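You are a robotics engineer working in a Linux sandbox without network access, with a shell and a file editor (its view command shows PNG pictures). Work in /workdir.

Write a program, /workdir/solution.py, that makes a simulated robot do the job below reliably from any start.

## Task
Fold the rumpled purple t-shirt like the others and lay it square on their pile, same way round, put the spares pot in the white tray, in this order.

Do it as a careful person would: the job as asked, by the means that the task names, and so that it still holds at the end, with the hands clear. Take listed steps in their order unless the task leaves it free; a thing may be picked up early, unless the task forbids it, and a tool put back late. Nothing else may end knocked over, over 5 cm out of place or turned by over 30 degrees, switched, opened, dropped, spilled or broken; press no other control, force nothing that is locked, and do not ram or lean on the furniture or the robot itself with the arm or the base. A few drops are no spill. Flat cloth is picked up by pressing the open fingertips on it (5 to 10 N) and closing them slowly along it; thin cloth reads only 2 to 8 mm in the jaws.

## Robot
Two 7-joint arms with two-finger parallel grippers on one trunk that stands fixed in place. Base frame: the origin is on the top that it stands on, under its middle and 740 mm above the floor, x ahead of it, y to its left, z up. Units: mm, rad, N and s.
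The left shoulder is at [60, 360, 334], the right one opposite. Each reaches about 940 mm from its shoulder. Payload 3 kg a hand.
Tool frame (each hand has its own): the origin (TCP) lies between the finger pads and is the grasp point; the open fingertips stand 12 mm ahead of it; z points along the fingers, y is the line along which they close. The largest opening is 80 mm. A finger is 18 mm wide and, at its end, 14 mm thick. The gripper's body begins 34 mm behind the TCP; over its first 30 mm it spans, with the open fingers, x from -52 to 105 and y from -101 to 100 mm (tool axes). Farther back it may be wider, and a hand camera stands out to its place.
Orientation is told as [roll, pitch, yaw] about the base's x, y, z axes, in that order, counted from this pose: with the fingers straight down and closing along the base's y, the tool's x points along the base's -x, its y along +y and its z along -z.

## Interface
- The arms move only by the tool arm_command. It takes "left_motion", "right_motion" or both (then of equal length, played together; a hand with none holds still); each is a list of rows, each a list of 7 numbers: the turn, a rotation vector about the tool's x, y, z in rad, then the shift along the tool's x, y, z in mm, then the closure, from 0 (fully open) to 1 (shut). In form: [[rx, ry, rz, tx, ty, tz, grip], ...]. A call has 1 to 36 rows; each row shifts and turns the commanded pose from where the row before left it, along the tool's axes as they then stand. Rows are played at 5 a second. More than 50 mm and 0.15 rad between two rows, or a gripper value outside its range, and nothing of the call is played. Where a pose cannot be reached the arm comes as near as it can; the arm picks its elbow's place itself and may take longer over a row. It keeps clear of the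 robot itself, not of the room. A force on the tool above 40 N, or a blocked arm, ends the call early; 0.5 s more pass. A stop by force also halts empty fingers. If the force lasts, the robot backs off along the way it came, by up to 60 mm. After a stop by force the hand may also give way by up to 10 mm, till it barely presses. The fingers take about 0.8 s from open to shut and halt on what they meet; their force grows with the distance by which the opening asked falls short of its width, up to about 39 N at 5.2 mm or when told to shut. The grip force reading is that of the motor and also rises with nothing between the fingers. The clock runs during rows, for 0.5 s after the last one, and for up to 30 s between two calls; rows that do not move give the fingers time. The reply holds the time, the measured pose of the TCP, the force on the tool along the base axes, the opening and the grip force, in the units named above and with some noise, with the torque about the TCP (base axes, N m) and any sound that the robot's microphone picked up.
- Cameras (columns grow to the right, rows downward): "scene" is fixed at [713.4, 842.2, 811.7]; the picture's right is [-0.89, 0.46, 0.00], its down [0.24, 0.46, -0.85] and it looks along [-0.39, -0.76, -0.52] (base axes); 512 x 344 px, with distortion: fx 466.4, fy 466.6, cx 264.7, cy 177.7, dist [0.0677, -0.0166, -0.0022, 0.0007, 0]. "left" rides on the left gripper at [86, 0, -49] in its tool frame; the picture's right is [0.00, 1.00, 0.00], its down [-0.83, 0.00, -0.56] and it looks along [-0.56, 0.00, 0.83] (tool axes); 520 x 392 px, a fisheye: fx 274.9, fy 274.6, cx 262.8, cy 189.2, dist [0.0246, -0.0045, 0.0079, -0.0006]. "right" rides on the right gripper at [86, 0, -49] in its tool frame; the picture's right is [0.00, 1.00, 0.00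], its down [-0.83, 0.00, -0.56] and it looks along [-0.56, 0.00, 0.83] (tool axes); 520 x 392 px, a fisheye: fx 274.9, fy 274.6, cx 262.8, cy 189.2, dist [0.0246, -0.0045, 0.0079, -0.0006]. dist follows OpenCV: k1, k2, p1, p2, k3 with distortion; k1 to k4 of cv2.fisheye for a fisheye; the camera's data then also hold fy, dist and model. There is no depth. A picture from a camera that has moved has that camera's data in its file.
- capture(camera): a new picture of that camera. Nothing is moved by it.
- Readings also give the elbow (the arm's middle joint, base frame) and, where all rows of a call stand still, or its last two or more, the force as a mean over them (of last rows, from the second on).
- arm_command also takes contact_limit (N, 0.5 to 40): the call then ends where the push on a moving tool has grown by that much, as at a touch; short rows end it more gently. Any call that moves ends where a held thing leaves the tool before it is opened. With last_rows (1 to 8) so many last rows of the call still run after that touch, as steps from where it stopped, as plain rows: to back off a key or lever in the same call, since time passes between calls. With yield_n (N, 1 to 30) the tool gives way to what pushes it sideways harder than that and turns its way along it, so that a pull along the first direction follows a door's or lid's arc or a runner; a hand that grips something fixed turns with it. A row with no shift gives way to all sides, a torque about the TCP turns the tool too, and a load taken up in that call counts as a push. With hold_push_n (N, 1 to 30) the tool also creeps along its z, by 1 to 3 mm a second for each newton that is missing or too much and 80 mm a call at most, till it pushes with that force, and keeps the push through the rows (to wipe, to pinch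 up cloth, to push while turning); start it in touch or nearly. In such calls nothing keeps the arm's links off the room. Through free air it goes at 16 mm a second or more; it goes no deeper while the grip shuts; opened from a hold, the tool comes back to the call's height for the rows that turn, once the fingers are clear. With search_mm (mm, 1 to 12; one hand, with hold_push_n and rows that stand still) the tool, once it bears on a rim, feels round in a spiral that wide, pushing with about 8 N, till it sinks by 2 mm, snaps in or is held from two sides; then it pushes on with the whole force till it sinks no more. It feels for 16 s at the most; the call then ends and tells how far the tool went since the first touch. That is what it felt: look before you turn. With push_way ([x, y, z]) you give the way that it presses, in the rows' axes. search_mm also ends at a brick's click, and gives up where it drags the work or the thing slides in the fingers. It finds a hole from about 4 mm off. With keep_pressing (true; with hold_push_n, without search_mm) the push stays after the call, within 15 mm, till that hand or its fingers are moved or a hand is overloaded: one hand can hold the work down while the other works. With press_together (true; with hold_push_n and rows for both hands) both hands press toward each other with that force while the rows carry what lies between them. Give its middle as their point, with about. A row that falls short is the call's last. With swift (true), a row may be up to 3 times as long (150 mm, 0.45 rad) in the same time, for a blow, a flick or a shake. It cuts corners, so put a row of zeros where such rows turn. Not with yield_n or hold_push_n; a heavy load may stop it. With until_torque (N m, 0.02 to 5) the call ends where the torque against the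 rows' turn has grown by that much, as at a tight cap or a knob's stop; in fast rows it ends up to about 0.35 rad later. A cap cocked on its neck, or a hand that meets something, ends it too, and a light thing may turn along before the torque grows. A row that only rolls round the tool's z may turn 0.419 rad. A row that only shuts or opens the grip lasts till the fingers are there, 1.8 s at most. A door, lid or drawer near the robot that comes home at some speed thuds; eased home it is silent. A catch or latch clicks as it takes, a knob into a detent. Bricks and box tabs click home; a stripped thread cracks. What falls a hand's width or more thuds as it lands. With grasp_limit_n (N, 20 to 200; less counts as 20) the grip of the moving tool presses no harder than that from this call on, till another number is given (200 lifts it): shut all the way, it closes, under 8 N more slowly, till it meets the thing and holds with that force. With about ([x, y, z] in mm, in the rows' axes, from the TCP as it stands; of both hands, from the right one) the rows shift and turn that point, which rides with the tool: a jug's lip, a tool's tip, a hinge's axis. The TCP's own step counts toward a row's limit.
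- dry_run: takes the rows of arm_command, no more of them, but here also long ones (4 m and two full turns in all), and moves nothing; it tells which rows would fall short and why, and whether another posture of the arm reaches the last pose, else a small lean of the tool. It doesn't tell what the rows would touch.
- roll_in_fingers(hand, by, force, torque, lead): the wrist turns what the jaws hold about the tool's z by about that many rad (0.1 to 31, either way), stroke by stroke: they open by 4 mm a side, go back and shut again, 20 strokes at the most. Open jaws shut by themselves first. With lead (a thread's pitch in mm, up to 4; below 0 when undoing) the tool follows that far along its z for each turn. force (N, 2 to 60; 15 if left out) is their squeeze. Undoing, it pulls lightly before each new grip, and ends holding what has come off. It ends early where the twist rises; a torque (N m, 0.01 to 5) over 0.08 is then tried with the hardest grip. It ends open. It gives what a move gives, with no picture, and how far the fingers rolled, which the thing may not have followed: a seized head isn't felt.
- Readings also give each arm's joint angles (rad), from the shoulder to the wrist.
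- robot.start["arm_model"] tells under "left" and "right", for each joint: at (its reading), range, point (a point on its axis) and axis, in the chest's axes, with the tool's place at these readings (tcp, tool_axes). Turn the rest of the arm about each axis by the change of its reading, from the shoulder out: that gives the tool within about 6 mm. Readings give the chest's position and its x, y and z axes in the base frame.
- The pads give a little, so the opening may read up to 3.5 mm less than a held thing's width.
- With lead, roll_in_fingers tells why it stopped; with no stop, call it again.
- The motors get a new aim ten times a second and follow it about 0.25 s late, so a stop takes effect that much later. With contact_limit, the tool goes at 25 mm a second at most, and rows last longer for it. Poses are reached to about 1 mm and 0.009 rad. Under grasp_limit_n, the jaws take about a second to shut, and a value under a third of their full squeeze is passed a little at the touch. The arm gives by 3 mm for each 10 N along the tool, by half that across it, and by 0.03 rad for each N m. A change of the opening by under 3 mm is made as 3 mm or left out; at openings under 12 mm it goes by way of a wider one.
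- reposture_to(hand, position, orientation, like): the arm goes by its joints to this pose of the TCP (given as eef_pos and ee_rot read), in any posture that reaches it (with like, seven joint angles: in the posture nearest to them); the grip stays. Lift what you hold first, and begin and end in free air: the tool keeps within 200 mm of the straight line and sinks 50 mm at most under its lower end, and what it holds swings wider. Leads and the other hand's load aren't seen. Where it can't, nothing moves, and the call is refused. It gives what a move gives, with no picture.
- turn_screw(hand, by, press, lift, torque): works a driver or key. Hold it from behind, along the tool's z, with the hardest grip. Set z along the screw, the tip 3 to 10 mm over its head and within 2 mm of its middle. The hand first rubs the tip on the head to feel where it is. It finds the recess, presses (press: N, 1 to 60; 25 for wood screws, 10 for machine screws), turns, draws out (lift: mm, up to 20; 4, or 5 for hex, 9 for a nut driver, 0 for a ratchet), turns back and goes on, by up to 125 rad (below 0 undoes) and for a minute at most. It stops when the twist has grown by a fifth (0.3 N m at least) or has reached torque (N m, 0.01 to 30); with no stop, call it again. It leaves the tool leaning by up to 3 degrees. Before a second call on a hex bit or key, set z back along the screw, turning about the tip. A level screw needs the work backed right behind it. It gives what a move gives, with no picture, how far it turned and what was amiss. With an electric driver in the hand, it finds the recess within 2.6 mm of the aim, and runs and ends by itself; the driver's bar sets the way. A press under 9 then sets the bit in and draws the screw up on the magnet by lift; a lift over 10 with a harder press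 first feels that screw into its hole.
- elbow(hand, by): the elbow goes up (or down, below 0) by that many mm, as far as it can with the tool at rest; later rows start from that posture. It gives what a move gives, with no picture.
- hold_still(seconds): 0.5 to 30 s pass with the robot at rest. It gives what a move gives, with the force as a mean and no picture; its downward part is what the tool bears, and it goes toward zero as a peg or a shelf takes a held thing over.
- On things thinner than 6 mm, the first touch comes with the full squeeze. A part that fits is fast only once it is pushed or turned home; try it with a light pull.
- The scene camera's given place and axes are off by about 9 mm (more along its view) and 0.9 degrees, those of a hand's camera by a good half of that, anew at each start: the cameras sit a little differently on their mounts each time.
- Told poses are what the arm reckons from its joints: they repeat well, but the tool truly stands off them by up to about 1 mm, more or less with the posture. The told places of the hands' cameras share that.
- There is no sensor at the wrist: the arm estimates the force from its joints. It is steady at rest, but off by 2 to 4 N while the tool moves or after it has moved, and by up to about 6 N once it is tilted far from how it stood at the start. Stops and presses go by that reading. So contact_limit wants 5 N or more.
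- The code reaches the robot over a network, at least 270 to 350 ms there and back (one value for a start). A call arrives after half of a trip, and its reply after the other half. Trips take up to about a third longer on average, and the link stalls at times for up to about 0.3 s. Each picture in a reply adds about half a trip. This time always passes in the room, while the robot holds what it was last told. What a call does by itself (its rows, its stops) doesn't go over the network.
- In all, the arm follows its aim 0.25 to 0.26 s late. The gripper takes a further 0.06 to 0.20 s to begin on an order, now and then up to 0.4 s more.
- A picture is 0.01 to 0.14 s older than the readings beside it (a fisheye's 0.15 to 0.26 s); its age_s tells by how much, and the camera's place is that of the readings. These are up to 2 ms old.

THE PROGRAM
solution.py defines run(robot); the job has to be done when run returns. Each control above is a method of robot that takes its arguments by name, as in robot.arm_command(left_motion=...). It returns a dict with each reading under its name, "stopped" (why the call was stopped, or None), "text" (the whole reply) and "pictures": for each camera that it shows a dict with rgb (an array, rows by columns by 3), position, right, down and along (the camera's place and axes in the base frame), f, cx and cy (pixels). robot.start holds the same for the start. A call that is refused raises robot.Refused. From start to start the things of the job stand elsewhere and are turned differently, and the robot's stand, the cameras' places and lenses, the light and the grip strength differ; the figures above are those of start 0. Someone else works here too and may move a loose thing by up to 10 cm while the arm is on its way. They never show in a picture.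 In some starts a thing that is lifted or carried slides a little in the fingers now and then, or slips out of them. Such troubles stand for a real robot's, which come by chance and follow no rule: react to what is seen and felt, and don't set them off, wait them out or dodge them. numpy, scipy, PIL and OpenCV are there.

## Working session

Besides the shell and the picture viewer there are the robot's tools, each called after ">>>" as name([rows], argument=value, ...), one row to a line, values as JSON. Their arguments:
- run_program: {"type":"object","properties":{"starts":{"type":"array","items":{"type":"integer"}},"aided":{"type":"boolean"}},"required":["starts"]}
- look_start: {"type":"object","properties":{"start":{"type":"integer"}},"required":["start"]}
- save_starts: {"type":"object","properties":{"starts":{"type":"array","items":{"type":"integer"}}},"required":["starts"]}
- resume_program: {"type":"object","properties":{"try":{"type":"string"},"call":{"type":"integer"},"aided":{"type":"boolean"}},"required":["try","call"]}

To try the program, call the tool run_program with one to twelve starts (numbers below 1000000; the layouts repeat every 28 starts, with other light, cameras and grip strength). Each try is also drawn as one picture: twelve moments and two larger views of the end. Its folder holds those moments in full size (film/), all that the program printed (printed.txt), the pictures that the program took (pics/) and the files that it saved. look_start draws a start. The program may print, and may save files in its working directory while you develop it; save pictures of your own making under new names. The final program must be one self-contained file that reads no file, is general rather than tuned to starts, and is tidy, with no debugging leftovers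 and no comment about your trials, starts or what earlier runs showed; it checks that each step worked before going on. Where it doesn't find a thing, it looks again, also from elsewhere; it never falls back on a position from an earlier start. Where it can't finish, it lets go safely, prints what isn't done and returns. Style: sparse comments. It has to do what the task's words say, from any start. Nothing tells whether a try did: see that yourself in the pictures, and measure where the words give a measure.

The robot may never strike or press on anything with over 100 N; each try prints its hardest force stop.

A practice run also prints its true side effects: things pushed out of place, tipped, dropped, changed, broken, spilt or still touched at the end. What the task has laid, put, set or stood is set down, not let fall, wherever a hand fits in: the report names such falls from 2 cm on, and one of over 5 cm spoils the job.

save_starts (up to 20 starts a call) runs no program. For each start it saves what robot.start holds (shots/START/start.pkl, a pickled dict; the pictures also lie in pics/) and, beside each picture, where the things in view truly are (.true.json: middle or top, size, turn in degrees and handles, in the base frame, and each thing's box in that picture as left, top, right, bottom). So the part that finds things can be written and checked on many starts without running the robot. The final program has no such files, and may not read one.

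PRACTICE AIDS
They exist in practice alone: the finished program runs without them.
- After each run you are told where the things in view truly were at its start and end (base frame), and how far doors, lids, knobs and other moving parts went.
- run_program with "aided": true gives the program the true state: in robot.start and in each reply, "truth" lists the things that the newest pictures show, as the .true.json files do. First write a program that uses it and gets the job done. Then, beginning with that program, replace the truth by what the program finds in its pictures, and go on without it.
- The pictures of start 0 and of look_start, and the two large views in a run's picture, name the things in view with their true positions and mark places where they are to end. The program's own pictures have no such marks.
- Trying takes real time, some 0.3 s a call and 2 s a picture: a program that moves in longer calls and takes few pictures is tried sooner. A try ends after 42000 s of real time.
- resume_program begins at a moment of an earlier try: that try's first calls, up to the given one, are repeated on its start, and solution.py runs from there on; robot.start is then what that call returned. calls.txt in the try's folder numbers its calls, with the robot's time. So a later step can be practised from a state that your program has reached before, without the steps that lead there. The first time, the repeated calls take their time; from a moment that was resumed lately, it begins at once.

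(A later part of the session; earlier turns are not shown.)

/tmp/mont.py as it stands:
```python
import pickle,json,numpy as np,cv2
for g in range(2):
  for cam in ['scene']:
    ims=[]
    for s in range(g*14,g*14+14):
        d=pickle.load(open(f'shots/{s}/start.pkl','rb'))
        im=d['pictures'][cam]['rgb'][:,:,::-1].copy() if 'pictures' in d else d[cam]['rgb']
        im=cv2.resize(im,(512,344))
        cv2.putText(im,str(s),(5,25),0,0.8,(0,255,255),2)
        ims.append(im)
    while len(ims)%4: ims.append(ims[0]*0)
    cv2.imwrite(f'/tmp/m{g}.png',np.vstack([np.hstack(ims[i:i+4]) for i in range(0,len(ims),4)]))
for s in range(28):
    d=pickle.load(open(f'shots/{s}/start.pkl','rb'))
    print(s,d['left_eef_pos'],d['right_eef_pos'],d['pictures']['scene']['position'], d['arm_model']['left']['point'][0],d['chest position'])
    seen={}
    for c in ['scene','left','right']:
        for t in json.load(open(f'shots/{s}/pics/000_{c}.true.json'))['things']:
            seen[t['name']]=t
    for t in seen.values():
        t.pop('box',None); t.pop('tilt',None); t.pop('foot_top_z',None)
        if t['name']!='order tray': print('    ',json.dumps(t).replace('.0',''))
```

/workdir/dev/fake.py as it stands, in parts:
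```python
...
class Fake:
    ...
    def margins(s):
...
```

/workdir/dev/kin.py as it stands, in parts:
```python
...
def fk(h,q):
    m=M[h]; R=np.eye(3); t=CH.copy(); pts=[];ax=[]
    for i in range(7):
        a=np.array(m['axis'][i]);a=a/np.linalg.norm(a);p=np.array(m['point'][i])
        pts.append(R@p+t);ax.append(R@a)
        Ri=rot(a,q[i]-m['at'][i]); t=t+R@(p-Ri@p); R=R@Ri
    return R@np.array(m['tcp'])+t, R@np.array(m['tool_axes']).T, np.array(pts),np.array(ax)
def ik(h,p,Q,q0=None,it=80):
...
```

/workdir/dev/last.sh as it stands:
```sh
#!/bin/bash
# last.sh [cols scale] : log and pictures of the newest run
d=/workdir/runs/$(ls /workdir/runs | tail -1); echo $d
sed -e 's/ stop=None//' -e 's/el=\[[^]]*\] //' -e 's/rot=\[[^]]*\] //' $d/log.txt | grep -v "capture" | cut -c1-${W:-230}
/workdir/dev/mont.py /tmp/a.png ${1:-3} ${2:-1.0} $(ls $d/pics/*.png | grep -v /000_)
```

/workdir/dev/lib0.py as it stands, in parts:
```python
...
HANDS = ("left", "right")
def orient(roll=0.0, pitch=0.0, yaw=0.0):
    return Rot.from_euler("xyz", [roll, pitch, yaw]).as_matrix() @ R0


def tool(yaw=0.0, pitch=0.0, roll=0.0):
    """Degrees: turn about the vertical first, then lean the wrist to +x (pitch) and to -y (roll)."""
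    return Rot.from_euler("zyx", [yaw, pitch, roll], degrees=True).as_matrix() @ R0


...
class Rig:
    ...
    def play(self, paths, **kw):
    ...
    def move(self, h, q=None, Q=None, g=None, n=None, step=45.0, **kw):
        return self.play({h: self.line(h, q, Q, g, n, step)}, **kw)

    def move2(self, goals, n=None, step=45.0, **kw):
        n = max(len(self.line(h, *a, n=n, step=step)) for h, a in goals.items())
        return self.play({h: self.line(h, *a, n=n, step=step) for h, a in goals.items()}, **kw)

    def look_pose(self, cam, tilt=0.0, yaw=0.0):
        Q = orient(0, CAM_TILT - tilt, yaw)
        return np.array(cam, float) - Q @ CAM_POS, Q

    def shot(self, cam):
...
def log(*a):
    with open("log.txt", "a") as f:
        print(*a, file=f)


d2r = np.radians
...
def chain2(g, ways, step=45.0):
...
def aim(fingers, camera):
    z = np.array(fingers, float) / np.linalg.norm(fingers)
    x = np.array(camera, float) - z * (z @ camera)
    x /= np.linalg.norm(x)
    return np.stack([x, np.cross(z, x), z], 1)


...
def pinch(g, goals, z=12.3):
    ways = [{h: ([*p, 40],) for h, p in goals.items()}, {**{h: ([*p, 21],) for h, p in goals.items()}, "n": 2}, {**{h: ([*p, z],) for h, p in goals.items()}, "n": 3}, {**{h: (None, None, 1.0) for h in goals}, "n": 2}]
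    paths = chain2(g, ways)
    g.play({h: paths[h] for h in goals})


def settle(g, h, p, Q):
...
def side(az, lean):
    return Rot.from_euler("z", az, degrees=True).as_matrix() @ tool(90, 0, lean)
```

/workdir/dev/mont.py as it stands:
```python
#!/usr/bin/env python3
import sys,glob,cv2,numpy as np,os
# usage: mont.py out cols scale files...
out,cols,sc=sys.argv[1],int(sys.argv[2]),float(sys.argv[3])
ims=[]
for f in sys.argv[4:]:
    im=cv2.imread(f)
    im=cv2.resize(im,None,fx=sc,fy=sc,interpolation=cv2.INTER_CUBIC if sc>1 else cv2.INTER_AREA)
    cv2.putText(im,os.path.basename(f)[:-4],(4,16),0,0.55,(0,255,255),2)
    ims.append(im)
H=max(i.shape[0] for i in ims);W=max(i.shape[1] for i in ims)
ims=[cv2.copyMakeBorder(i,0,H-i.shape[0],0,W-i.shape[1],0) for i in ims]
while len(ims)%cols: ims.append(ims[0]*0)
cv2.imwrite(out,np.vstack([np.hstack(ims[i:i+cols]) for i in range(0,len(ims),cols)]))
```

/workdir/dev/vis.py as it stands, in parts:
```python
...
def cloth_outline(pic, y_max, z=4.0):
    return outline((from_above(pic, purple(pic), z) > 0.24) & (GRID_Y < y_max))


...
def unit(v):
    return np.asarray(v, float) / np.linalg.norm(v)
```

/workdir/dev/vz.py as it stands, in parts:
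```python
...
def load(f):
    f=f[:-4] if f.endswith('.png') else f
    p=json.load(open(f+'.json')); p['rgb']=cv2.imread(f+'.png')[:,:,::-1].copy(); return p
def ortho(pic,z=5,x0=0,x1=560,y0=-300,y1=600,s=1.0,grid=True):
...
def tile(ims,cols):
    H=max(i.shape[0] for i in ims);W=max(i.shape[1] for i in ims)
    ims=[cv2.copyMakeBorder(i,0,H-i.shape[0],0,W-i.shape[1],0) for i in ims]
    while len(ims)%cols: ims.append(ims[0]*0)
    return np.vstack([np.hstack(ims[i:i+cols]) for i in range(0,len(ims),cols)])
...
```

```bash
cd /workdir/dev; cat > /tmp/t1.py <<'E'
import sys; sys.path.insert(0,'/workdir/dev')
from fake import *
import kin,os
os.chdir('/tmp')
exec(open('/workdir/dev/lib0.py').read()); exec(open('/workdir/dev/vis.py').read())
def leaning(V, lean, pitch=0.0):
    V3 = np.array([*V, 0.0])
    return Rot.from_rotvec(np.cross([0, 0, 1], V3) * d2r(lean)).as_matrix() @ aim([0, 0, -1], V3)
def pair(c, yaw, half, z, leanL, leanR, pitch):
    """c centre; yaw = direction of U (towards the collar on the table)"""
    U=np.array([np.cos(d2r(yaw)),np.sin(d2r(yaw))]); V=np.array([U[1],-U[0]])
    P=Rot.from_rotvec(np.cross([0,0,1],[*U,0])*d2r(pitch)).as_matrix()
    return {"left":([*(c-half*V),z],P@leaning(-V,leanL)),"right":([*(c+half*V),z],P@leaning(V,leanR))}
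for B in (0,1):
  f=Fake(4 if B else 3); g=Rig(f); dy=-300*B
  f.q={'left':np.array([0.5,-0.2,-0.0,2.3,0.1,1.6,0.3]),'right':np.array([0.7,0.1,0,2.3,0.1,0.9,-1.0])}
  for h in HANDS: g.cmd[h]=f.cmd[h]=kin.fk(h,f.q[h])[:2]
  A=lambda x,y:np.array([x,y+dy],float)
  lr=32; ll=-12; H=70
  for w in [pair(A(338,150),81,H,90,ll,lr,0),pair(A(338,150),81,H,14,ll,lr,0),pair(A(370,170),75,H,140,ll,lr,0),pair(A(400,190),50,H,270,-5,lr,5),pair(A(400,240),15,H,310,0,38,20),
     pair(A(330,400),0,H,310,0,40,35),pair(A(250,485),0,H,300,0,40,50),pair(A(175,485),0,H,275,0,38,60),pair(A(215,485),0,H,225,0,38,55),pair(A(290,485),0,H,160,0,40,45),pair(A(345,485),0,H,105,0,40,35),pair(A(372,485),0,H,68,0,40,30),pair(A(400,485),0,H,110,0,45,30)]:
    g.move2(w); print('     ',{h:f.q[h].round(1).tolist() for h in HANDS})
E
python3 /tmp/t1.py
```

```text
1 t=3 l [269, 161, 90] r [407, 139, 90] l:j4=18
      {'left': [0.6, -0.1, 0.1, 2.9, 0.3, 0.5, 0.3], 'right': [0.6, 0.7, 0.3, 1.7, 0.3, 1.1, -2.3]}
2 t=4 l [269, 161, 14] r [407, 139, 14] l:j4=23
      {'left': [0.6, 0.3, 0.2, 2.9, 0.4, 0.2, 0.2], 'right': [0.6, 0.9, 0.3, 1.7, 0.3, 1.0, -2.4]}
3 t=6 l [302, 188, 140] r [438, 152, 140] l:j4=22
      {'left': [0.6, -0.3, -0.0, 2.9, 0.1, 0.7, 0.3], 'right': [0.6, 0.7, 0.3, 1.6, 0.3, 1.2, -2.2]}
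4 t=7 l [346, 235, 270] r [454, 145, 270] l:j4=27
      {'left': [0.6, -0.6, -0.2, 2.8, -0.1, 1.1, -0.2], 'right': [0.6, 0.4, 0.2, 1.7, 0.5, 1.2, -1.8]}
5 t=9 l [382, 308, 310] r [418, 172, 310] 
      {'left': [0.7, -0.5, -0.5, 2.6, -0.1, 1.4, -1.0], 'right': [0.6, 0.3, 0.3, 1.9, 0.8, 1.0, -1.3]}
6 t=11 l [330, 470, 310] r [330, 330, 310] 
      {'left': [0.5, -0.5, -0.8, 2.5, -0.4, 1.7, -1.5], 'right': [0.8, 0.5, 0.3, 1.6, 0.9, 0.8, -0.9]}
7 t=12 l [250, 555, 300] r [250, 415, 300] 
      {'left': [0.4, -0.5, -0.9, 2.5, -0.5, 1.9, -1.7], 'right': [0.9, 0.7, 0.4, 1.4, 1.0, 0.8, -0.7]}
8 t=14 l [175, 555, 275] r [175, 415, 275] 
      {'left': [0.3, -0.5, -0.9, 2.7, -0.6, 2.0, -1.7], 'right': [0.9, 0.7, 0.5, 1.5, 1.1, 0.8, -0.7]}
9 t=15 l [215, 555, 225] r [215, 415, 225] 
      {'left': [0.5, -0.4, -1.0, 2.6, -0.6, 1.7, -1.7], 'right': [0.9, 0.8, 0.4, 1.4, 1.1, 0.8, -0.8]}
10 t=16 l [290, 555, 160] r [290, 415, 160] 
      {'left': [0.7, 0.0, -1.2, 2.6, -0.3, 1.3, -1.9], 'right': [0.9, 1.0, 0.4, 1.3, 1.0, 0.8, -0.9]}
11 t=17 l [345, 555, 105] r [345, 415, 105] 
      {'left': [0.6, 0.3, -1.0, 2.5, -0.0, 1.0, -2.1], 'right': [0.9, 1.1, 0.3, 1.2, 0.9, 0.7, -1.0]}
12 t=19 l [372, 555, 68] r [372, 415, 68] 
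      {'left': [0.5, 0.4, -0.9, 2.5, 0.2, 0.9, -2.1], 'right': [1.0, 1.2, 0.3, 1.0, 0.9, 0.7, -1.0]}
13 t=20 l [400, 555, 110] r [400, 415, 110] 
      {'left': [0.5, 0.4, -0.9, 2.4, 0.1, 1.0, -2.1], 'right': [0.9, 1.1, 0.3, 1.1, 0.9, 0.7, -1.0]}
1 t=3 l [269, -139, 90] r [407, -161, 90] arms:J2-W=29
      {'left': [0.9, 0.4, 0.3, 2.2, 0.1, 0.7, 0.9], 'right': [0.4, 0.3, -0.0, 2.4, 0.4, 1.0, -2.8]}
2 t=4 l [269, -139, 14] r [407, -161, 14] 
      {'left': [0.9, 0.6, 0.2, 2.1, 0.1, 0.5, 0.9], 'right': [0.4, 0.5, 0.0, 2.3, 0.4, 0.8, -2.9]}
3 t=6 l [302, -112, 140] r [438, -148, 140] 
      {'left': [0.8, 0.3, 0.3, 2.2, 0.1, 0.8, 0.7], 'right': [0.4, 0.2, -0.0, 2.3, 0.4, 1.1, -2.7]}
4 t=7 l [346, -65, 270] r [454, -155, 270] 
      {'left': [0.7, 0.0, 0.3, 2.2, 0.1, 1.0, 0.2], 'right': [0.4, -0.0, -0.1, 2.3, 0.4, 1.3, -2.3]}
5 t=9 l [382, 8, 310] r [418, -128, 310] 
      {'left': [0.6, -0.1, 0.1, 2.2, 0.3, 1.2, -0.7], 'right': [0.4, -0.2, -0.1, 2.4, 0.7, 1.3, -1.7]}
6 t=11 l [330, 170, 310] r [330, 30, 310] 
      {'left': [0.5, -0.3, -0.0, 2.4, 0.3, 1.6, -1.2], 'right': [0.6, -0.2, 0.1, 2.5, 1.1, 1.1, -1.3]}
7 t=12 l [250, 255, 300] r [250, 115, 300] 
      {'left': [0.4, -0.4, -0.1, 2.6, 0.2, 1.8, -1.3], 'right': [0.7, -0.1, 0.2, 2.4, 1.3, 1.1, -1.1]}
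8 t=14 l [175, 255, 275] r [175, 115, 275] 
      {'left': [0.4, -0.5, -0.1, 2.8, 0.3, 1.8, -1.3], 'right': [0.7, -0.1, 0.3, 2.5, 1.4, 1.2, -1.1]}
9 t=15 l [215, 255, 225] r [215, 115, 225] 
      {'left': [0.4, -0.3, -0.1, 2.8, 0.2, 1.6, -1.3], 'right': [0.7, 0.1, 0.3, 2.4, 1.4, 1.1, -1.3]}
10 t=16 l [290, 255, 160] r [290, 115, 160] 
      {'left': [0.4, -0.1, -0.1, 2.7, 0.2, 1.3, -1.4], 'right': [0.7, 0.3, 0.2, 2.3, 1.4, 0.9, -1.5]}
11 t=17 l [345, 255, 105] r [345, 115, 105] 
      {'left': [0.4, 0.1, -0.1, 2.6, 0.2, 1.0, -1.5], 'right': [0.7, 0.4, 0.2, 2.2, 1.3, 0.8, -1.6]}
12 t=19 l [372, 255, 68] r [372, 115, 68] 
      {'left': [0.4, 0.2, -0.1, 2.6, 0.2, 0.9, -1.5], 'right': [0.7, 0.5, 0.2, 2.1, 1.4, 0.7, -1.8]}
13 t=20 l [400, 255, 110] r [400, 115, 110] 
      {'left': [0.4, 0.1, -0.1, 2.5, 0.2, 1.0, -1.5], 'right': [0.6, 0.5, 0.2, 2.1, 1.4, 0.8, -1.8]}
```

```bash
cd /workdir/dev; cat > e13.py <<'E'


def leaning(V, lean):
    V3 = np.array([*V, 0.0])
    return Rot.from_rotvec(np.cross([0, 0, 1], V3) * d2r(lean)).as_matrix() @ aim([0, 0, -1], V3)


def pair(c, yaw, half, z, leanL, leanR, pitch):
    c = np.asarray(c, float)
    U = np.array([np.cos(d2r(yaw)), np.sin(d2r(yaw))]); V = np.array([U[1], -U[0]])
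    P = Rot.from_rotvec(np.cross([0, 0, 1], [*U, 0]) * d2r(pitch)).as_matrix()
    return {"left": ([*(c - half * V), z], P @ leaning(-V, leanL)), "right": ([*(c + half * V), z], P @ leaning(V, leanR))}


def main(robot):
    g = Rig(robot)
    g.grip = {h: 0.3 for h in HANDS}
    o = cloth_outline(g.shot("left"), 385, 12)
    neck = np.array(g.truth["neck"][:2])
    U = unit([np.cos(d2r(81.5)), np.sin(d2r(81.5))]); V = np.array([U[1], -U[0]])
    uv = np.stack([(o - neck) @ U, (o - neck) @ V], 1)
    uf = uv[np.abs(uv[:, 1]) < 70, 0].min()
    near = uv[uv[:, 0] < uf + 50]
    vm = (near[:, 1].min() + near[:, 1].max()) / 2
    H = np.ptp(near[:, 1]) / 2 - 24
    log("fold u", uf, "vm", vm, "width", np.ptp(near[:, 1]))
    c = neck + (uf + 10) * U + vm * V
    yaw = 81.5
    w = pair(c, yaw, H, 90, -12, 32, 0)
    settle(g, "right", w["right"][0] + np.array([110, -110, 60]), w["right"][1])
    g.play(chain2(g, [{h: (*w[h], 0.3) for h in HANDS}]))
    pinch(g, {h: np.array(w[h][0][:2]) for h in HANDS}, 14.5)
    g.play(chain2(g, [pair(c + 8 * U, yaw, H, 50, -12, 32, 0), pair(c + 50 * U + [20, 0], 75, H, 150, -12, 32, 0), pair([400, 220], 55, H, 280, -5, 32, 5), pair([400, 260], 15, H, 315, 0, 38, 20)]))
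    g.shot("scene")
    g.play(chain2(g, [pair([330, 400], 0, H, 315, 0, 40, 35), pair([250, 485], 0, H, 305, 0, 40, 50), pair([175, 485], 0, H, 280, 0, 38, 60)]))
    g.shot("scene"); g.shot("left"); g.shot("right")
    g.play(chain2(g, [pair([175, 485], 0, H, 255, 0, 38, 60), pair([215, 485], 0, H, 230, 0, 38, 55), pair([290, 485], 0, H, 165, 0, 40, 45), pair([345, 485], 0, H, 110, 0, 40, 38), pair([375, 485], 0, H, 72, 0, 40, 35)]))
    g.shot("scene"); g.shot("left"); g.shot("right")
    g.play(chain2(g, [{h: (None, None, 0.55) for h in HANDS} | {"n": 1}, pair([410, 485], 0, H, 115, 0, 45, 35), {"right": ([430, 200, 220],), "left": ([440, 520, 220], tool(-70, 35))}]))
    settle(g, "right", [560, 20, 170], side(35, 56))
    settle(g, "left", *g.look_pose([350, 485, 400]))
    g.shot("left"); g.shot("right"); g.shot("scene")
E
cat lib0.py cam.py vis.py e13.py > ../solution.py
```

```text
(no output)
```

>>> resume_program(try="018_start3", call=36, aided=true)

```text
start 3: the program ran to its end; ended at 133 s after 3 calls; force stops 0; side effects: none; picture: runs/019_start3/film.png
truly, at the start (base frame, mm): purple t-shirt middle [279.0, 13.0, 22.0], its own corners (two of the hem, then the upper outer ends) [[334.0, 13.0, 3.0], [273.0, 9.0, 2.0], [275.0, 83.0, 1.0], [270.0, -110.0, 2.0]], the middle of its top edge [222.0, 0.0, 2.0], 22% lying open; spares pot middle [64.0, -194.0, 17.0], turned -101.0 degrees; order tray top [256.0, -355.0, 4.0], turned 148.0 degrees; white tray middle [256.0, -355.0, 11.0], turned 148.0 degrees
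truly, at the end (base frame, mm): purple t-shirt middle [346.0, 242.0, 13.0], its own corners (two of the hem, then the upper outer ends) [[379.0, 319.0, 21.0], [327.0, 336.0, 19.0], [387.0, 287.0, 11.0], [316.0, 295.0, 14.0]], the middle of its top edge [363.0, 360.0, 2.0], 29% lying open; spares pot middle [64.0, -194.0, 17.0], turned -101.0 degrees; order tray top [256.0, -355.0, 4.0], turned 148.0 degrees; folded purple t-shirt middle [275.0, 485.0, 31.0], turned 91.0 degrees; folded purple t-shirt middle [265.0, 481.0, 10.0], turned 89.0 degrees
```

```bash
cd /workdir; cat runs/019_start3/log.txt | cut -c1-600
```

```text
  capture left real=0.8
       [[379.0, 319.0, 21.0], [327.0, 336.0, 19.0], [387.0, 287.0, 11.0], [316.0, 295.0, 14.0]] neck [363.0, 360.0, 2.0] open 0.29 top 49.0
fold u -223.90450397114313 vm 5.558137373996331 width 181.53549062520386
  settle right t=129.4 real=1.4 pos=[513.4, 27.8, 149.5] q=[0.5, 0.6, 0.1, 1.7, 0.3, 1.3, -2.6]
  left n=6 t=132.4 real=1.9 pos=[310.1, 179.0, 156.7] rot=[-0.003, 0.324, -0.105] F=[-0.1, 0.3, 0.9] w=55.9 q=[0.6, -0.2, -0.1, 2.8, 0.2, 0.9, 0.3] el=[71.0, 360.0, 660.0] off=80.3 stop=None
   TEXT ['left hand out of reach, approached as far as the arm can: row 5 (row 5: the arm would meet the other arm; short by 35.0 mm and 0.052 rad)']
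Traceback (most recent call last):
  File "solution.py", line 143, in run
    main(robot)
    ~~~~^^^^^^^
  File "solution.py", line 290, in main
    g.play(chain2(g, [{h: (*w[h], 0.3) for h in HANDS}]))
    ~~~~~~^^^^^^^^^^^^^^^^^^^^^^^^^^^^^^^^^^^^^^^^^^^^^^^
  File "solution.py", line 71, in play
    raise RuntimeError("stopped")
RuntimeError: stopped
```

```bash
cd /workdir/dev; grep -h -B1 -A2 "would meet the other" ../runs/*/log.txt | cut -c1-260 | head -40; cat ../runs/019_start3/printed.txt | head; cat > /tmp/t2.py <<'E'
import sys; sys.path.insert(0,'/workdir/dev')
from fake import *
import kin,os
os.chdir('/tmp')
exec(open('/workdir/dev/lib0.py').read()); exec(open('/workdir/dev/vis.py').read())
def leaning(V, lean, pitch=0.0):
    V3 = np.array([*V, 0.0])
    return Rot.from_rotvec(np.cross([0, 0, 1], V3) * d2r(lean)).as_matrix() @ aim([0, 0, -1], V3)
f=Fake(3)
V=np.array([np.sin(d2r(81.5)),-np.cos(d2r(81.5))])
def show(L,R):
    for h,(p,Q,q) in (('left',L),('right',R)): f.q[h]=ik(h,np.array(p,float),Q,q)[0]
    m=f.margins(); print(sorted([(round(v),k) for k,v in m.items() if k.startswith('arms')])[:6])
show(([310,179,157],orient(-.003,.324,-.105),[0.6,-0.2,-0.1,2.8,0.2,0.9,0.3]),([403,138,90],leaning(V,32),[0.5,0.6,0.1,1.7,0.3,1.3,-2.6]))
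show(([369,-47,70],leaning(V,32),[0.7,0.6,0.1,2.0,0.3,1.1,-2.7]),([247,-30,69],leaning(-V,8),[0.7,0.2,0.2,2.7,-0.8,0.2,1.9]))
show(([394,144,135],leaning(V,32),[0.5,0.2,0,2.4,0.2,1.1,-2.9]),([272,160,133],leaning(-V,8),[1.1,0.3,0.1,2.2,-0.3,0.6,1.6]))
E
python3 /tmp/t2.py
```

```text
  right n=13 t=24.9 real=14.4 pos=[342.3, -192.3, 166.2] rot=[0.164, -0.428, 0.855] F=[1.4, 0.6, -1.7] w=80.2 q=[0.2, -0.4, 0.5, 3.0, 1.3, 0.4, -1.5] el=[-5.0, -333.0, 653.0] off=257.2 stop=None
   TEXT ['right hand out of reach, approached as far as the arm can: row 6 (row 6: the arm would meet the other arm; short by 42.0 mm and 0.0 rad)', 'hardest press of base, trunk or arm so far: 47 N', 'stops so far: 3']
D 116.72966768175084
  left n=20 t=31.1 real=60.0 pos=[428.8, 13.1, 360.8] rot=[-0.527, 0.004, -1.573] F=[0.4, -2.1, -1.4] w=1.5 q=[-0.6, 0.6, 1.5, 1.8, -0.2, 1.6, -0.5] el=[262.0, 404.0, 587.0] off=1.4 stop=None
--
  left n=20 t=108.7 real=3.8 pos=[400.4, -47.8, 91.7] rot=[0.0, -0.436, 3.014] F=[0.2, -0.2, 0.1] w=42.6 q=[-0.0, 0.7, 0.8, 2.0, -0.3, 1.0, -2.3] el=[310.0, 301.0, 536.0] off=34.0 stop=None
   TEXT ['right hand out of reach, approached as far as the arm can: row 17 (row 17: the arm would meet the other arm; short by 13.0 mm and 0.052 rad)']
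ine 329, in main
    neck, U, V, o = half(g)
--
  left n=6 t=132.4 real=1.9 pos=[310.1, 179.0, 156.7] rot=[-0.003, 0.324, -0.105] F=[-0.1, 0.3, 0.9] w=55.9 q=[0.6, -0.2, -0.1, 2.8, 0.2, 0.9, 0.3] el=[71.0, 360.0, 660.0] off=80.3 stop=None
   TEXT ['left hand out of reach, approached as far as the arm can: row 5 (row 5: the arm would meet the other arm; short by 35.0 mm and 0.052 rad)']
Traceback (most recent call last):
  File "solution.py", line 143, in run
[(28, 'arms:J2-W'), (32, 'arms:box-box'), (36, 'arms:box-J'), (36, 'arms:fl-W'), (41, 'arms:J-J'), (44, 'arms:J-W')]
[(58, 'arms:box-box'), (70, 'arms:box-J'), (80, 'arms:J-box'), (82, 'arms:h2-box'), (85, 'arms:W-W'), (85, 'arms:box-h2')]
[(58, 'arms:box-box'), (69, 'arms:box-J'), (81, 'arms:J-box'), (82, 'arms:h2-box'), (83, 'arms:W2-W'), (85, 'arms:box-h2')]
```

```bash
cd /workdir/dev; cat >> /tmp/t2.py <<'E'
for ll,lr in ((-12,32),(-8,35),(-5,35),(0,35)):
  for z in (90,14):
    show(([269,161,z],leaning(-V,ll),[0.6,0.3,0.2,2.9,0.4,0.2,0.2]),([403,141,z],leaning(V,lr),[0.5,0.6,0.1,1.7,0.3,1.3,-2.6])); print('  ',ll,lr,z,f.q['left'].round(2))
E
python3 /tmp/t2.py | tail -16
python3 - <<'E'
s=open('/workdir/dev/e13.py').read()
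s=s.replace('''    settle(g, "right", w["right"][0] + np.array([110, -110, 60]), w["right"][1])
''','''    settle(g, "right", w["right"][0] + np.array([110, -110, 60]), w["right"][1])
    g.move("left", *w["left"], 0.3)
''').replace("-12, 32","-7, 35").replace("-5, 32","-3, 35").replace("/ 2 - 24","/ 2 - 20")
open('/workdir/dev/e13.py','w').write(s)
E
cat lib0.py cam.py vis.py e13.py > ../solution.py
```

```text
[(48, 'arms:J-box'), (54, 'arms:box-box'), (59, 'arms:fl-box'), (64, 'arms:J-J'), (65, 'arms:J2-box'), (69, 'arms:J2-J')]
   -12 32 90 [ 0.63 -0.09  0.12  2.95  0.29  0.47  0.34]
[(48, 'arms:J-box'), (54, 'arms:box-box'), (59, 'arms:fl-box'), (64, 'arms:J-J'), (65, 'arms:J2-box'), (69, 'arms:J2-J')]
   -12 32 14 [0.59 0.27 0.19 2.88 0.41 0.19 0.22]
[(58, 'arms:J-box'), (60, 'arms:box-box'), (71, 'arms:fl-box'), (76, 'arms:J-J'), (77, 'arms:J2-box'), (82, 'arms:box-h2')]
   -8 35 90 [ 0.66 -0.1   0.12  2.99  0.25  0.38  0.38]
[(58, 'arms:J-box'), (60, 'arms:box-box'), (71, 'arms:fl-box'), (76, 'arms:J-J'), (77, 'arms:J2-box'), (82, 'arms:box-h2')]
   -8 35 14 [0.62 0.27 0.19 2.91 0.42 0.08 0.24]
[(62, 'arms:box-box'), (63, 'arms:J-box'), (77, 'arms:fl-box'), (81, 'arms:J-J'), (84, 'arms:J2-box'), (84, 'arms:box-h2')]
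   -5 35 90 [ 0.68 -0.11  0.1   3.02  0.2   0.31  0.44]
[(62, 'arms:box-box'), (63, 'arms:J-box'), (77, 'arms:fl-box'), (81, 'arms:J-J'), (84, 'arms:J2-box'), (84, 'arms:box-h2')]
   -5 35 14 [0.64 0.28 0.2  2.93 0.43 0.   0.25]
[(66, 'arms:box-box'), (72, 'arms:J-box'), (88, 'arms:fl-box'), (89, 'arms:box-J'), (89, 'arms:box-h2'), (90, 'arms:J-J')]
   0 35 90 [ 1.77 -0.23 -1.27  3.01 -0.84  0.3   1.17]
[(66, 'arms:box-box'), (72, 'arms:J-box'), (88, 'arms:fl-box'), (89, 'arms:box-J'), (89, 'arms:box-h2'), (90, 'arms:J-J')]
   0 35 14 [ 0.68  0.3   0.2   2.96  0.45 -0.13  0.27]
```

>>> resume_program(try="018_start3", call=36, aided=true)

```text
start 3: the program ran to its end; ended at 160 s after 21 calls; force stops 0; side effects: none; picture: runs/020_start3/film.png
truly, at the start (base frame, mm): purple t-shirt middle [279.0, 13.0, 22.0], its own corners (two of the hem, then the upper outer ends) [[334.0, 13.0, 3.0], [273.0, 9.0, 2.0], [275.0, 83.0, 1.0], [270.0, -110.0, 2.0]], the middle of its top edge [222.0, 0.0, 2.0], 22% lying open; spares pot middle [64.0, -194.0, 17.0], turned -101.0 degrees; order tray top [256.0, -355.0, 4.0], turned 148.0 degrees; white tray middle [256.0, -355.0, 11.0], turned 148.0 degrees
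truly, at the end (base frame, mm): purple t-shirt middle [286.0, 489.0, 55.0], its own corners (two of the hem, then the upper outer ends) [[226.0, 441.0, 45.0], [236.0, 530.0, 49.0], [224.0, 466.0, 60.0], [230.0, 509.0, 43.0]], the middle of its top edge [155.0, 505.0, 36.0], 31% lying open; spares pot middle [64.0, -194.0, 17.0], turned -101.0 degrees; order tray top [256.0, -355.0, 4.0], turned 148.0 degrees; folded purple t-shirt middle [275.0, 485.0, 31.0], turned 91.0 degrees; folded purple t-shirt middle [265.0, 481.0, 10.0], turned 89.0 degrees
```

```bash
cd /workdir; dev/last.sh 3 1.0
```

```text
/workdir/runs/020_start3
       [[379.0, 319.0, 21.0], [327.0, 336.0, 19.0], [387.0, 287.0, 11.0], [316.0, 295.0, 14.0]] neck [363.0, 360.0, 2.0] open 0.29 top 49.0
fold u -223.90450397114313 vm 5.558137373996331 width 181.53549062520386
  settle right t=129.3 real=1.4 pos=[516.9, 27.8, 150.0] q=[0.5, 0.6, 0.1, 1.6, 0.4, 1.4, -2.6]
  left n=6 t=131.4 real=1.3 pos=[266.7, 157.5, 91.4] F=[0.6, 0.1, -0.4] w=55.9 q=[0.7, -0.1, 0.0, 3.0, 0.2, 0.4, 0.4] off=1.5
  left n=4 t=133.1 real=1.0 pos=[266.6, 157.6, 91.2] F=[0.3, 0.1, -0.1] w=55.9 q=[0.7, -0.1, 0.0, 3.0, 0.2, 0.4, 0.4] off=1.3
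  right n=4 t=133.1 real=1.0 pos=[406.4, 136.9, 89.4] F=[2.0, -1.8, -0.8] w=55.9 q=[0.7, 0.7, 0.2, 1.7, 0.4, 1.1, -2.4] off=0.8
  left n=9 t=137.6 real=48.0 pos=[267.2, 157.4, 20.2] F=[2.2, 0.5, 13.5] w=8.0 q=[0.7, 0.2, 0.1, 2.9, 0.5, 0.1, 0.2] off=5.7
   TEXT []
  right n=9 t=137.6 real=48.0 pos=[409.1, 139.6, 21.4] F=[0.4, -0.9, 13.9] w=6.5 q=[0.7, 0.8, 0.2, 1.6, 0.4, 1.1, -2.5] off=7.6
   TEXT []
  left n=14 t=141.2 real=49.2 pos=[384.2, 328.8, 308.6] F=[0.6, -0.8, -0.9] w=7.2 q=[0.7, -0.6, -0.6, 2.5, -0.2, 1.4, -1.0] off=6.9
   TEXT []
  right n=14 t=141.2 real=49.2 pos=[417.5, 192.1, 306.9] F=[1.3, 0.2, -1.1] w=6.1 q=[0.8, 0.3, 0.1, 1.8, 0.8, 1.1, -1.3] off=8.2
   TEXT []
       [[410.0, 227.0, 134.0], [399.0, 304.0, 131.0], [395.0, 238.0, 150.0], [392.0, 297.0, 139.0]] neck [374.0, 276.0, 75.0] open 0.08 top 317.0
  left n=9 t=144.7 real=35.7 pos=[174.0, 555.6, 279.7] F=[1.5, -1.2, -0.3] w=6.8 q=[0.3, -0.5, -0.8, 2.7, -0.6, 1.9, -1.7] off=1.1
  right n=9 t=144.7 real=35.7 pos=[175.6, 414.7, 280.0] F=[3.3, 0.1, -1.0] w=5.7 q=[1.0, 0.7, 0.4, 1.5, 1.2, 0.9, -0.7] off=0.8
       [[171.0, 450.0, 108.0], [174.0, 526.0, 107.0], [162.0, 465.0, 128.0], [171.0, 511.0, 112.0]] neck [156.0, 500.0, 55.0] open 0.08 top 288.0
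       [[171.0, 450.0, 108.0], [172.0, 527.0, 107.0], [162.0, 465.0, 128.0], [170.0, 511.0, 112.0]] neck [150.0, 501.0, 55.0] open 0.08 top 288.0
       [[165.0, 451.0, 108.0], [158.0, 526.0, 106.0], [153.0, 465.0, 128.0], [158.0, 511.0, 112.0]] neck [129.0, 501.0, 56.0] open 0.08 top 288.0
  left n=10 t=149.0 real=37.9 pos=[375.1, 555.6, 71.8] F=[-0.4, 1.5, 0.0] w=6.8 q=[0.4, 0.4, -0.8, 2.4, 0.1, 1.0, -2.1] off=0.3
  right n=10 t=149.0 real=37.9 pos=[375.3, 414.2, 73.0] F=[0.8, -0.4, 0.3] w=5.7 q=[1.0, 1.2, 0.2, 1.0, 1.0, 0.8, -1.0] off=1.0
       [[227.0, 440.0, 45.0], [236.0, 530.0, 49.0], [226.0, 465.0, 60.0], [230.0, 509.0, 43.0]] neck [156.0, 504.0, 37.0] open 0.3 top 82.0
       [[227.0, 440.0, 45.0], [236.0, 530.0, 49.0], [226.0, 465.0, 60.0], [230.0, 509.0, 43.0]] neck [156.0, 504.0, 37.0] open 0.3 top 82.0
       [[227.0, 440.0, 45.0], [236.0, 530.0, 49.0], [226.0, 465.0, 60.0], [230.0, 509.0, 43.0]] neck [156.0, 504.0, 37.0] open 0.3 top 82.0
  left n=9 t=153.4 real=22.2 pos=[439.6, 519.7, 220.3] F=[0.7, 0.1, -0.2] w=35.7 q=[0.6, 0.2, -0.9, 2.2, -0.1, 1.4, -1.5] off=0.6
  right n=9 t=153.4 real=22.2 pos=[429.5, 200.1, 219.9] F=[3.0, -1.5, -2.0] w=35.7 q=[0.6, 0.5, 0.2, 1.9, 1.2, 0.9, -1.3] off=0.5
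  settle right t=155.8 real=1.5 pos=[560.4, 19.8, 170.3] q=[-0.2, 0.7, 0.7, 1.8, 0.6, 1.1, -2.2]
  settle left t=158.8 real=2.0 pos=[393.4, 485.2, 311.4] q=[-0.5, -0.2, 0.3, 2.3, -0.1, 1.6, -0.3]
       [[226.0, 441.0, 45.0], [236.0, 530.0, 49.0], [224.0, 466.0, 60.0], [230.0, 509.0, 43.0]] neck [155.0, 505.0, 36.0] open 0.31 top 77.0
       [[226.0, 441.0, 45.0], [236.0, 530.0, 49.0], [224.0, 466.0, 60.0], [230.0, 509.0, 43.0]] neck [155.0, 505.0, 36.0] open 0.31 top 77.0
       [[226.0, 441.0, 45.0], [236.0, 530.0, 49.0], [224.0, 466.0, 60.0], [230.0, 509.0, 43.0]] neck [155.0, 505.0, 36.0] open 0.31 top 77.0
```

View /tmp/a.png

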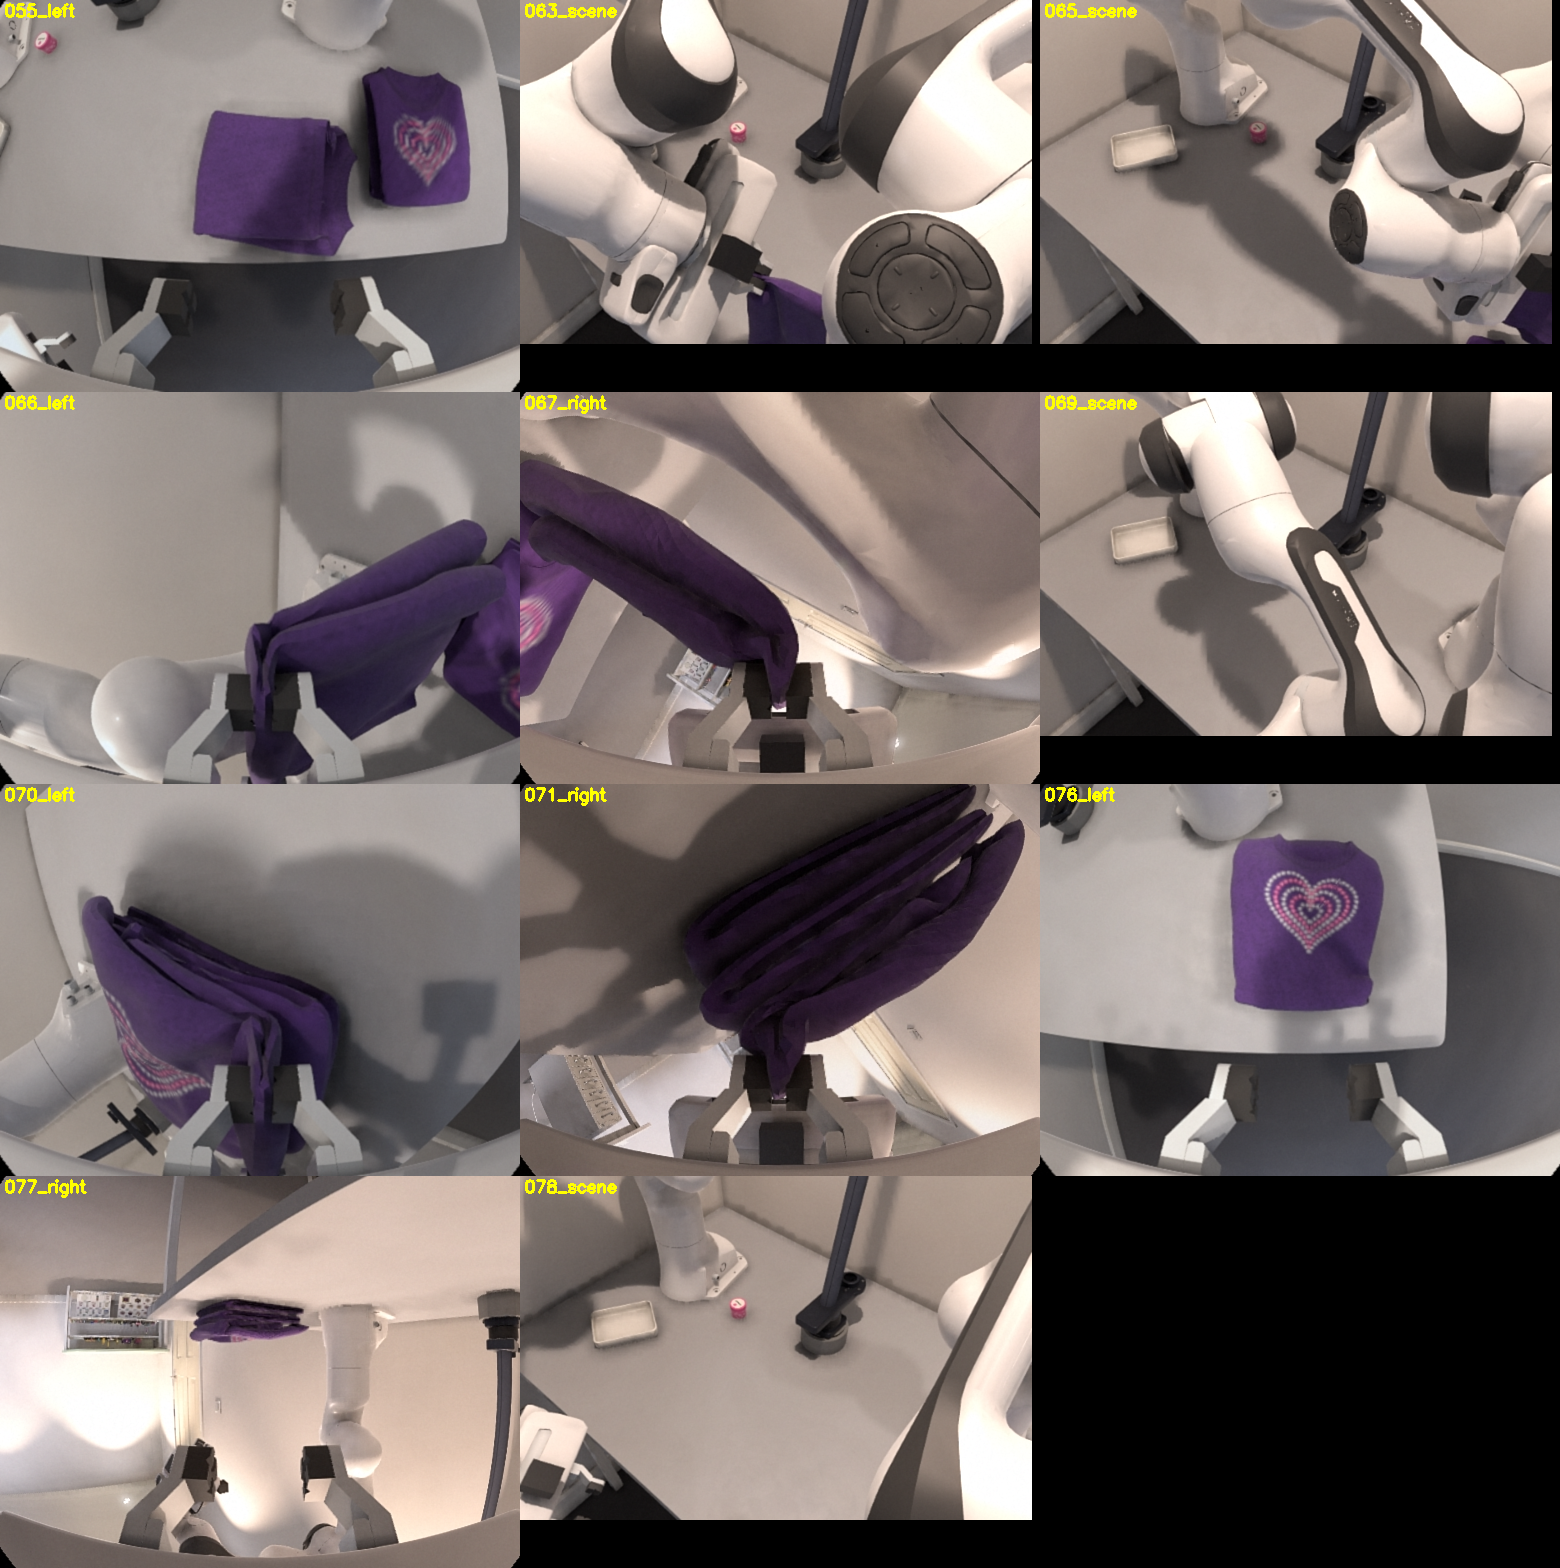

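```bash
cd /workdir; cat > /tmp/t3.py <<'E'
import sys; sys.path.insert(0,'/workdir/dev')
from vz import *
def rect(im,c,ang,x0,y0,s,col):
    a=np.radians(ang-90); R=np.array([[np.cos(a),-np.sin(a)],[np.sin(a),np.cos(a)]])
    P=np.array([[-114.5,-94.5],[114.5,-94.5],[114.5,94.5],[-114.5,94.5]])@R.T+c
    cv2.polylines(im,[np.int32((P[:,::-1]-[y0,x0])*s)],True,col,1)
ims=[]
for f,z in (('runs/020_start3/pics/055_left.png',35),('runs/020_start3/pics/076_left.png',58)):
    im=ortho(load(f),z,100,480,330,640,2.2); rect(im,[275,485],91,100,330,2.2,(0,255,255)); ims.append(im)
a=cv2.imread('runs/020_start3/pics/077_right.png')[100:200,130:290][::-1,::-1]; a=cv2.resize(a,None,fx=4.2,fy=4.2,interpolation=cv2.INTER_CUBIC)
a=np.uint8(255*(a/255.)**0.6)
cv2.imwrite('/tmp/a.png',tile(ims+[a],3))
E
python3 /tmp/t3.py; python3 -c "
import json
print(json.dumps(json.load(open('/workdir/shots/3/pics/000_left.true.json')))[:2500])"
```

```text
{"time_s": 0.0, "things": [{"name": "purple t-shirt", "centre": [279.0, 13.0, 22.0], "corners": [[386.0, -18.0, 15.0], [316.0, 101.0, 16.0], [169.0, 30.0, 11.0], [280.0, -116.0, 5.0]], "top_z": 65.0, "own_corners": [[334.0, 13.0, 3.0], [273.0, 9.0, 2.0], [275.0, 83.0, 1.0], [270.0, -110.0, 2.0]], "lies_open": 0.22, "neck": [222.0, 0.0, 2.0], "box": [200, -133, 457, -9]}, {"name": "spares pot", "centre": [64.0, -194.0, 17.0], "size": [37.0, 37.0, 33.0], "yaw": -101.0, "tilt": 0, "foot_top_z": [0.0, 33.0]}, {"name": "order tray", "top": [256.0, -355.0, 4.0], "size": [124.0, 94.0], "yaw": 148.0}, {"name": "white tray", "centre": [256.0, -355.0, 11.0], "size": [130.0, 100.0, 22.0], "yaw": 148.0, "tilt": 0, "foot_top_z": [0.0, 22.0], "box": [-24, -101, 79, -4]}]}
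```

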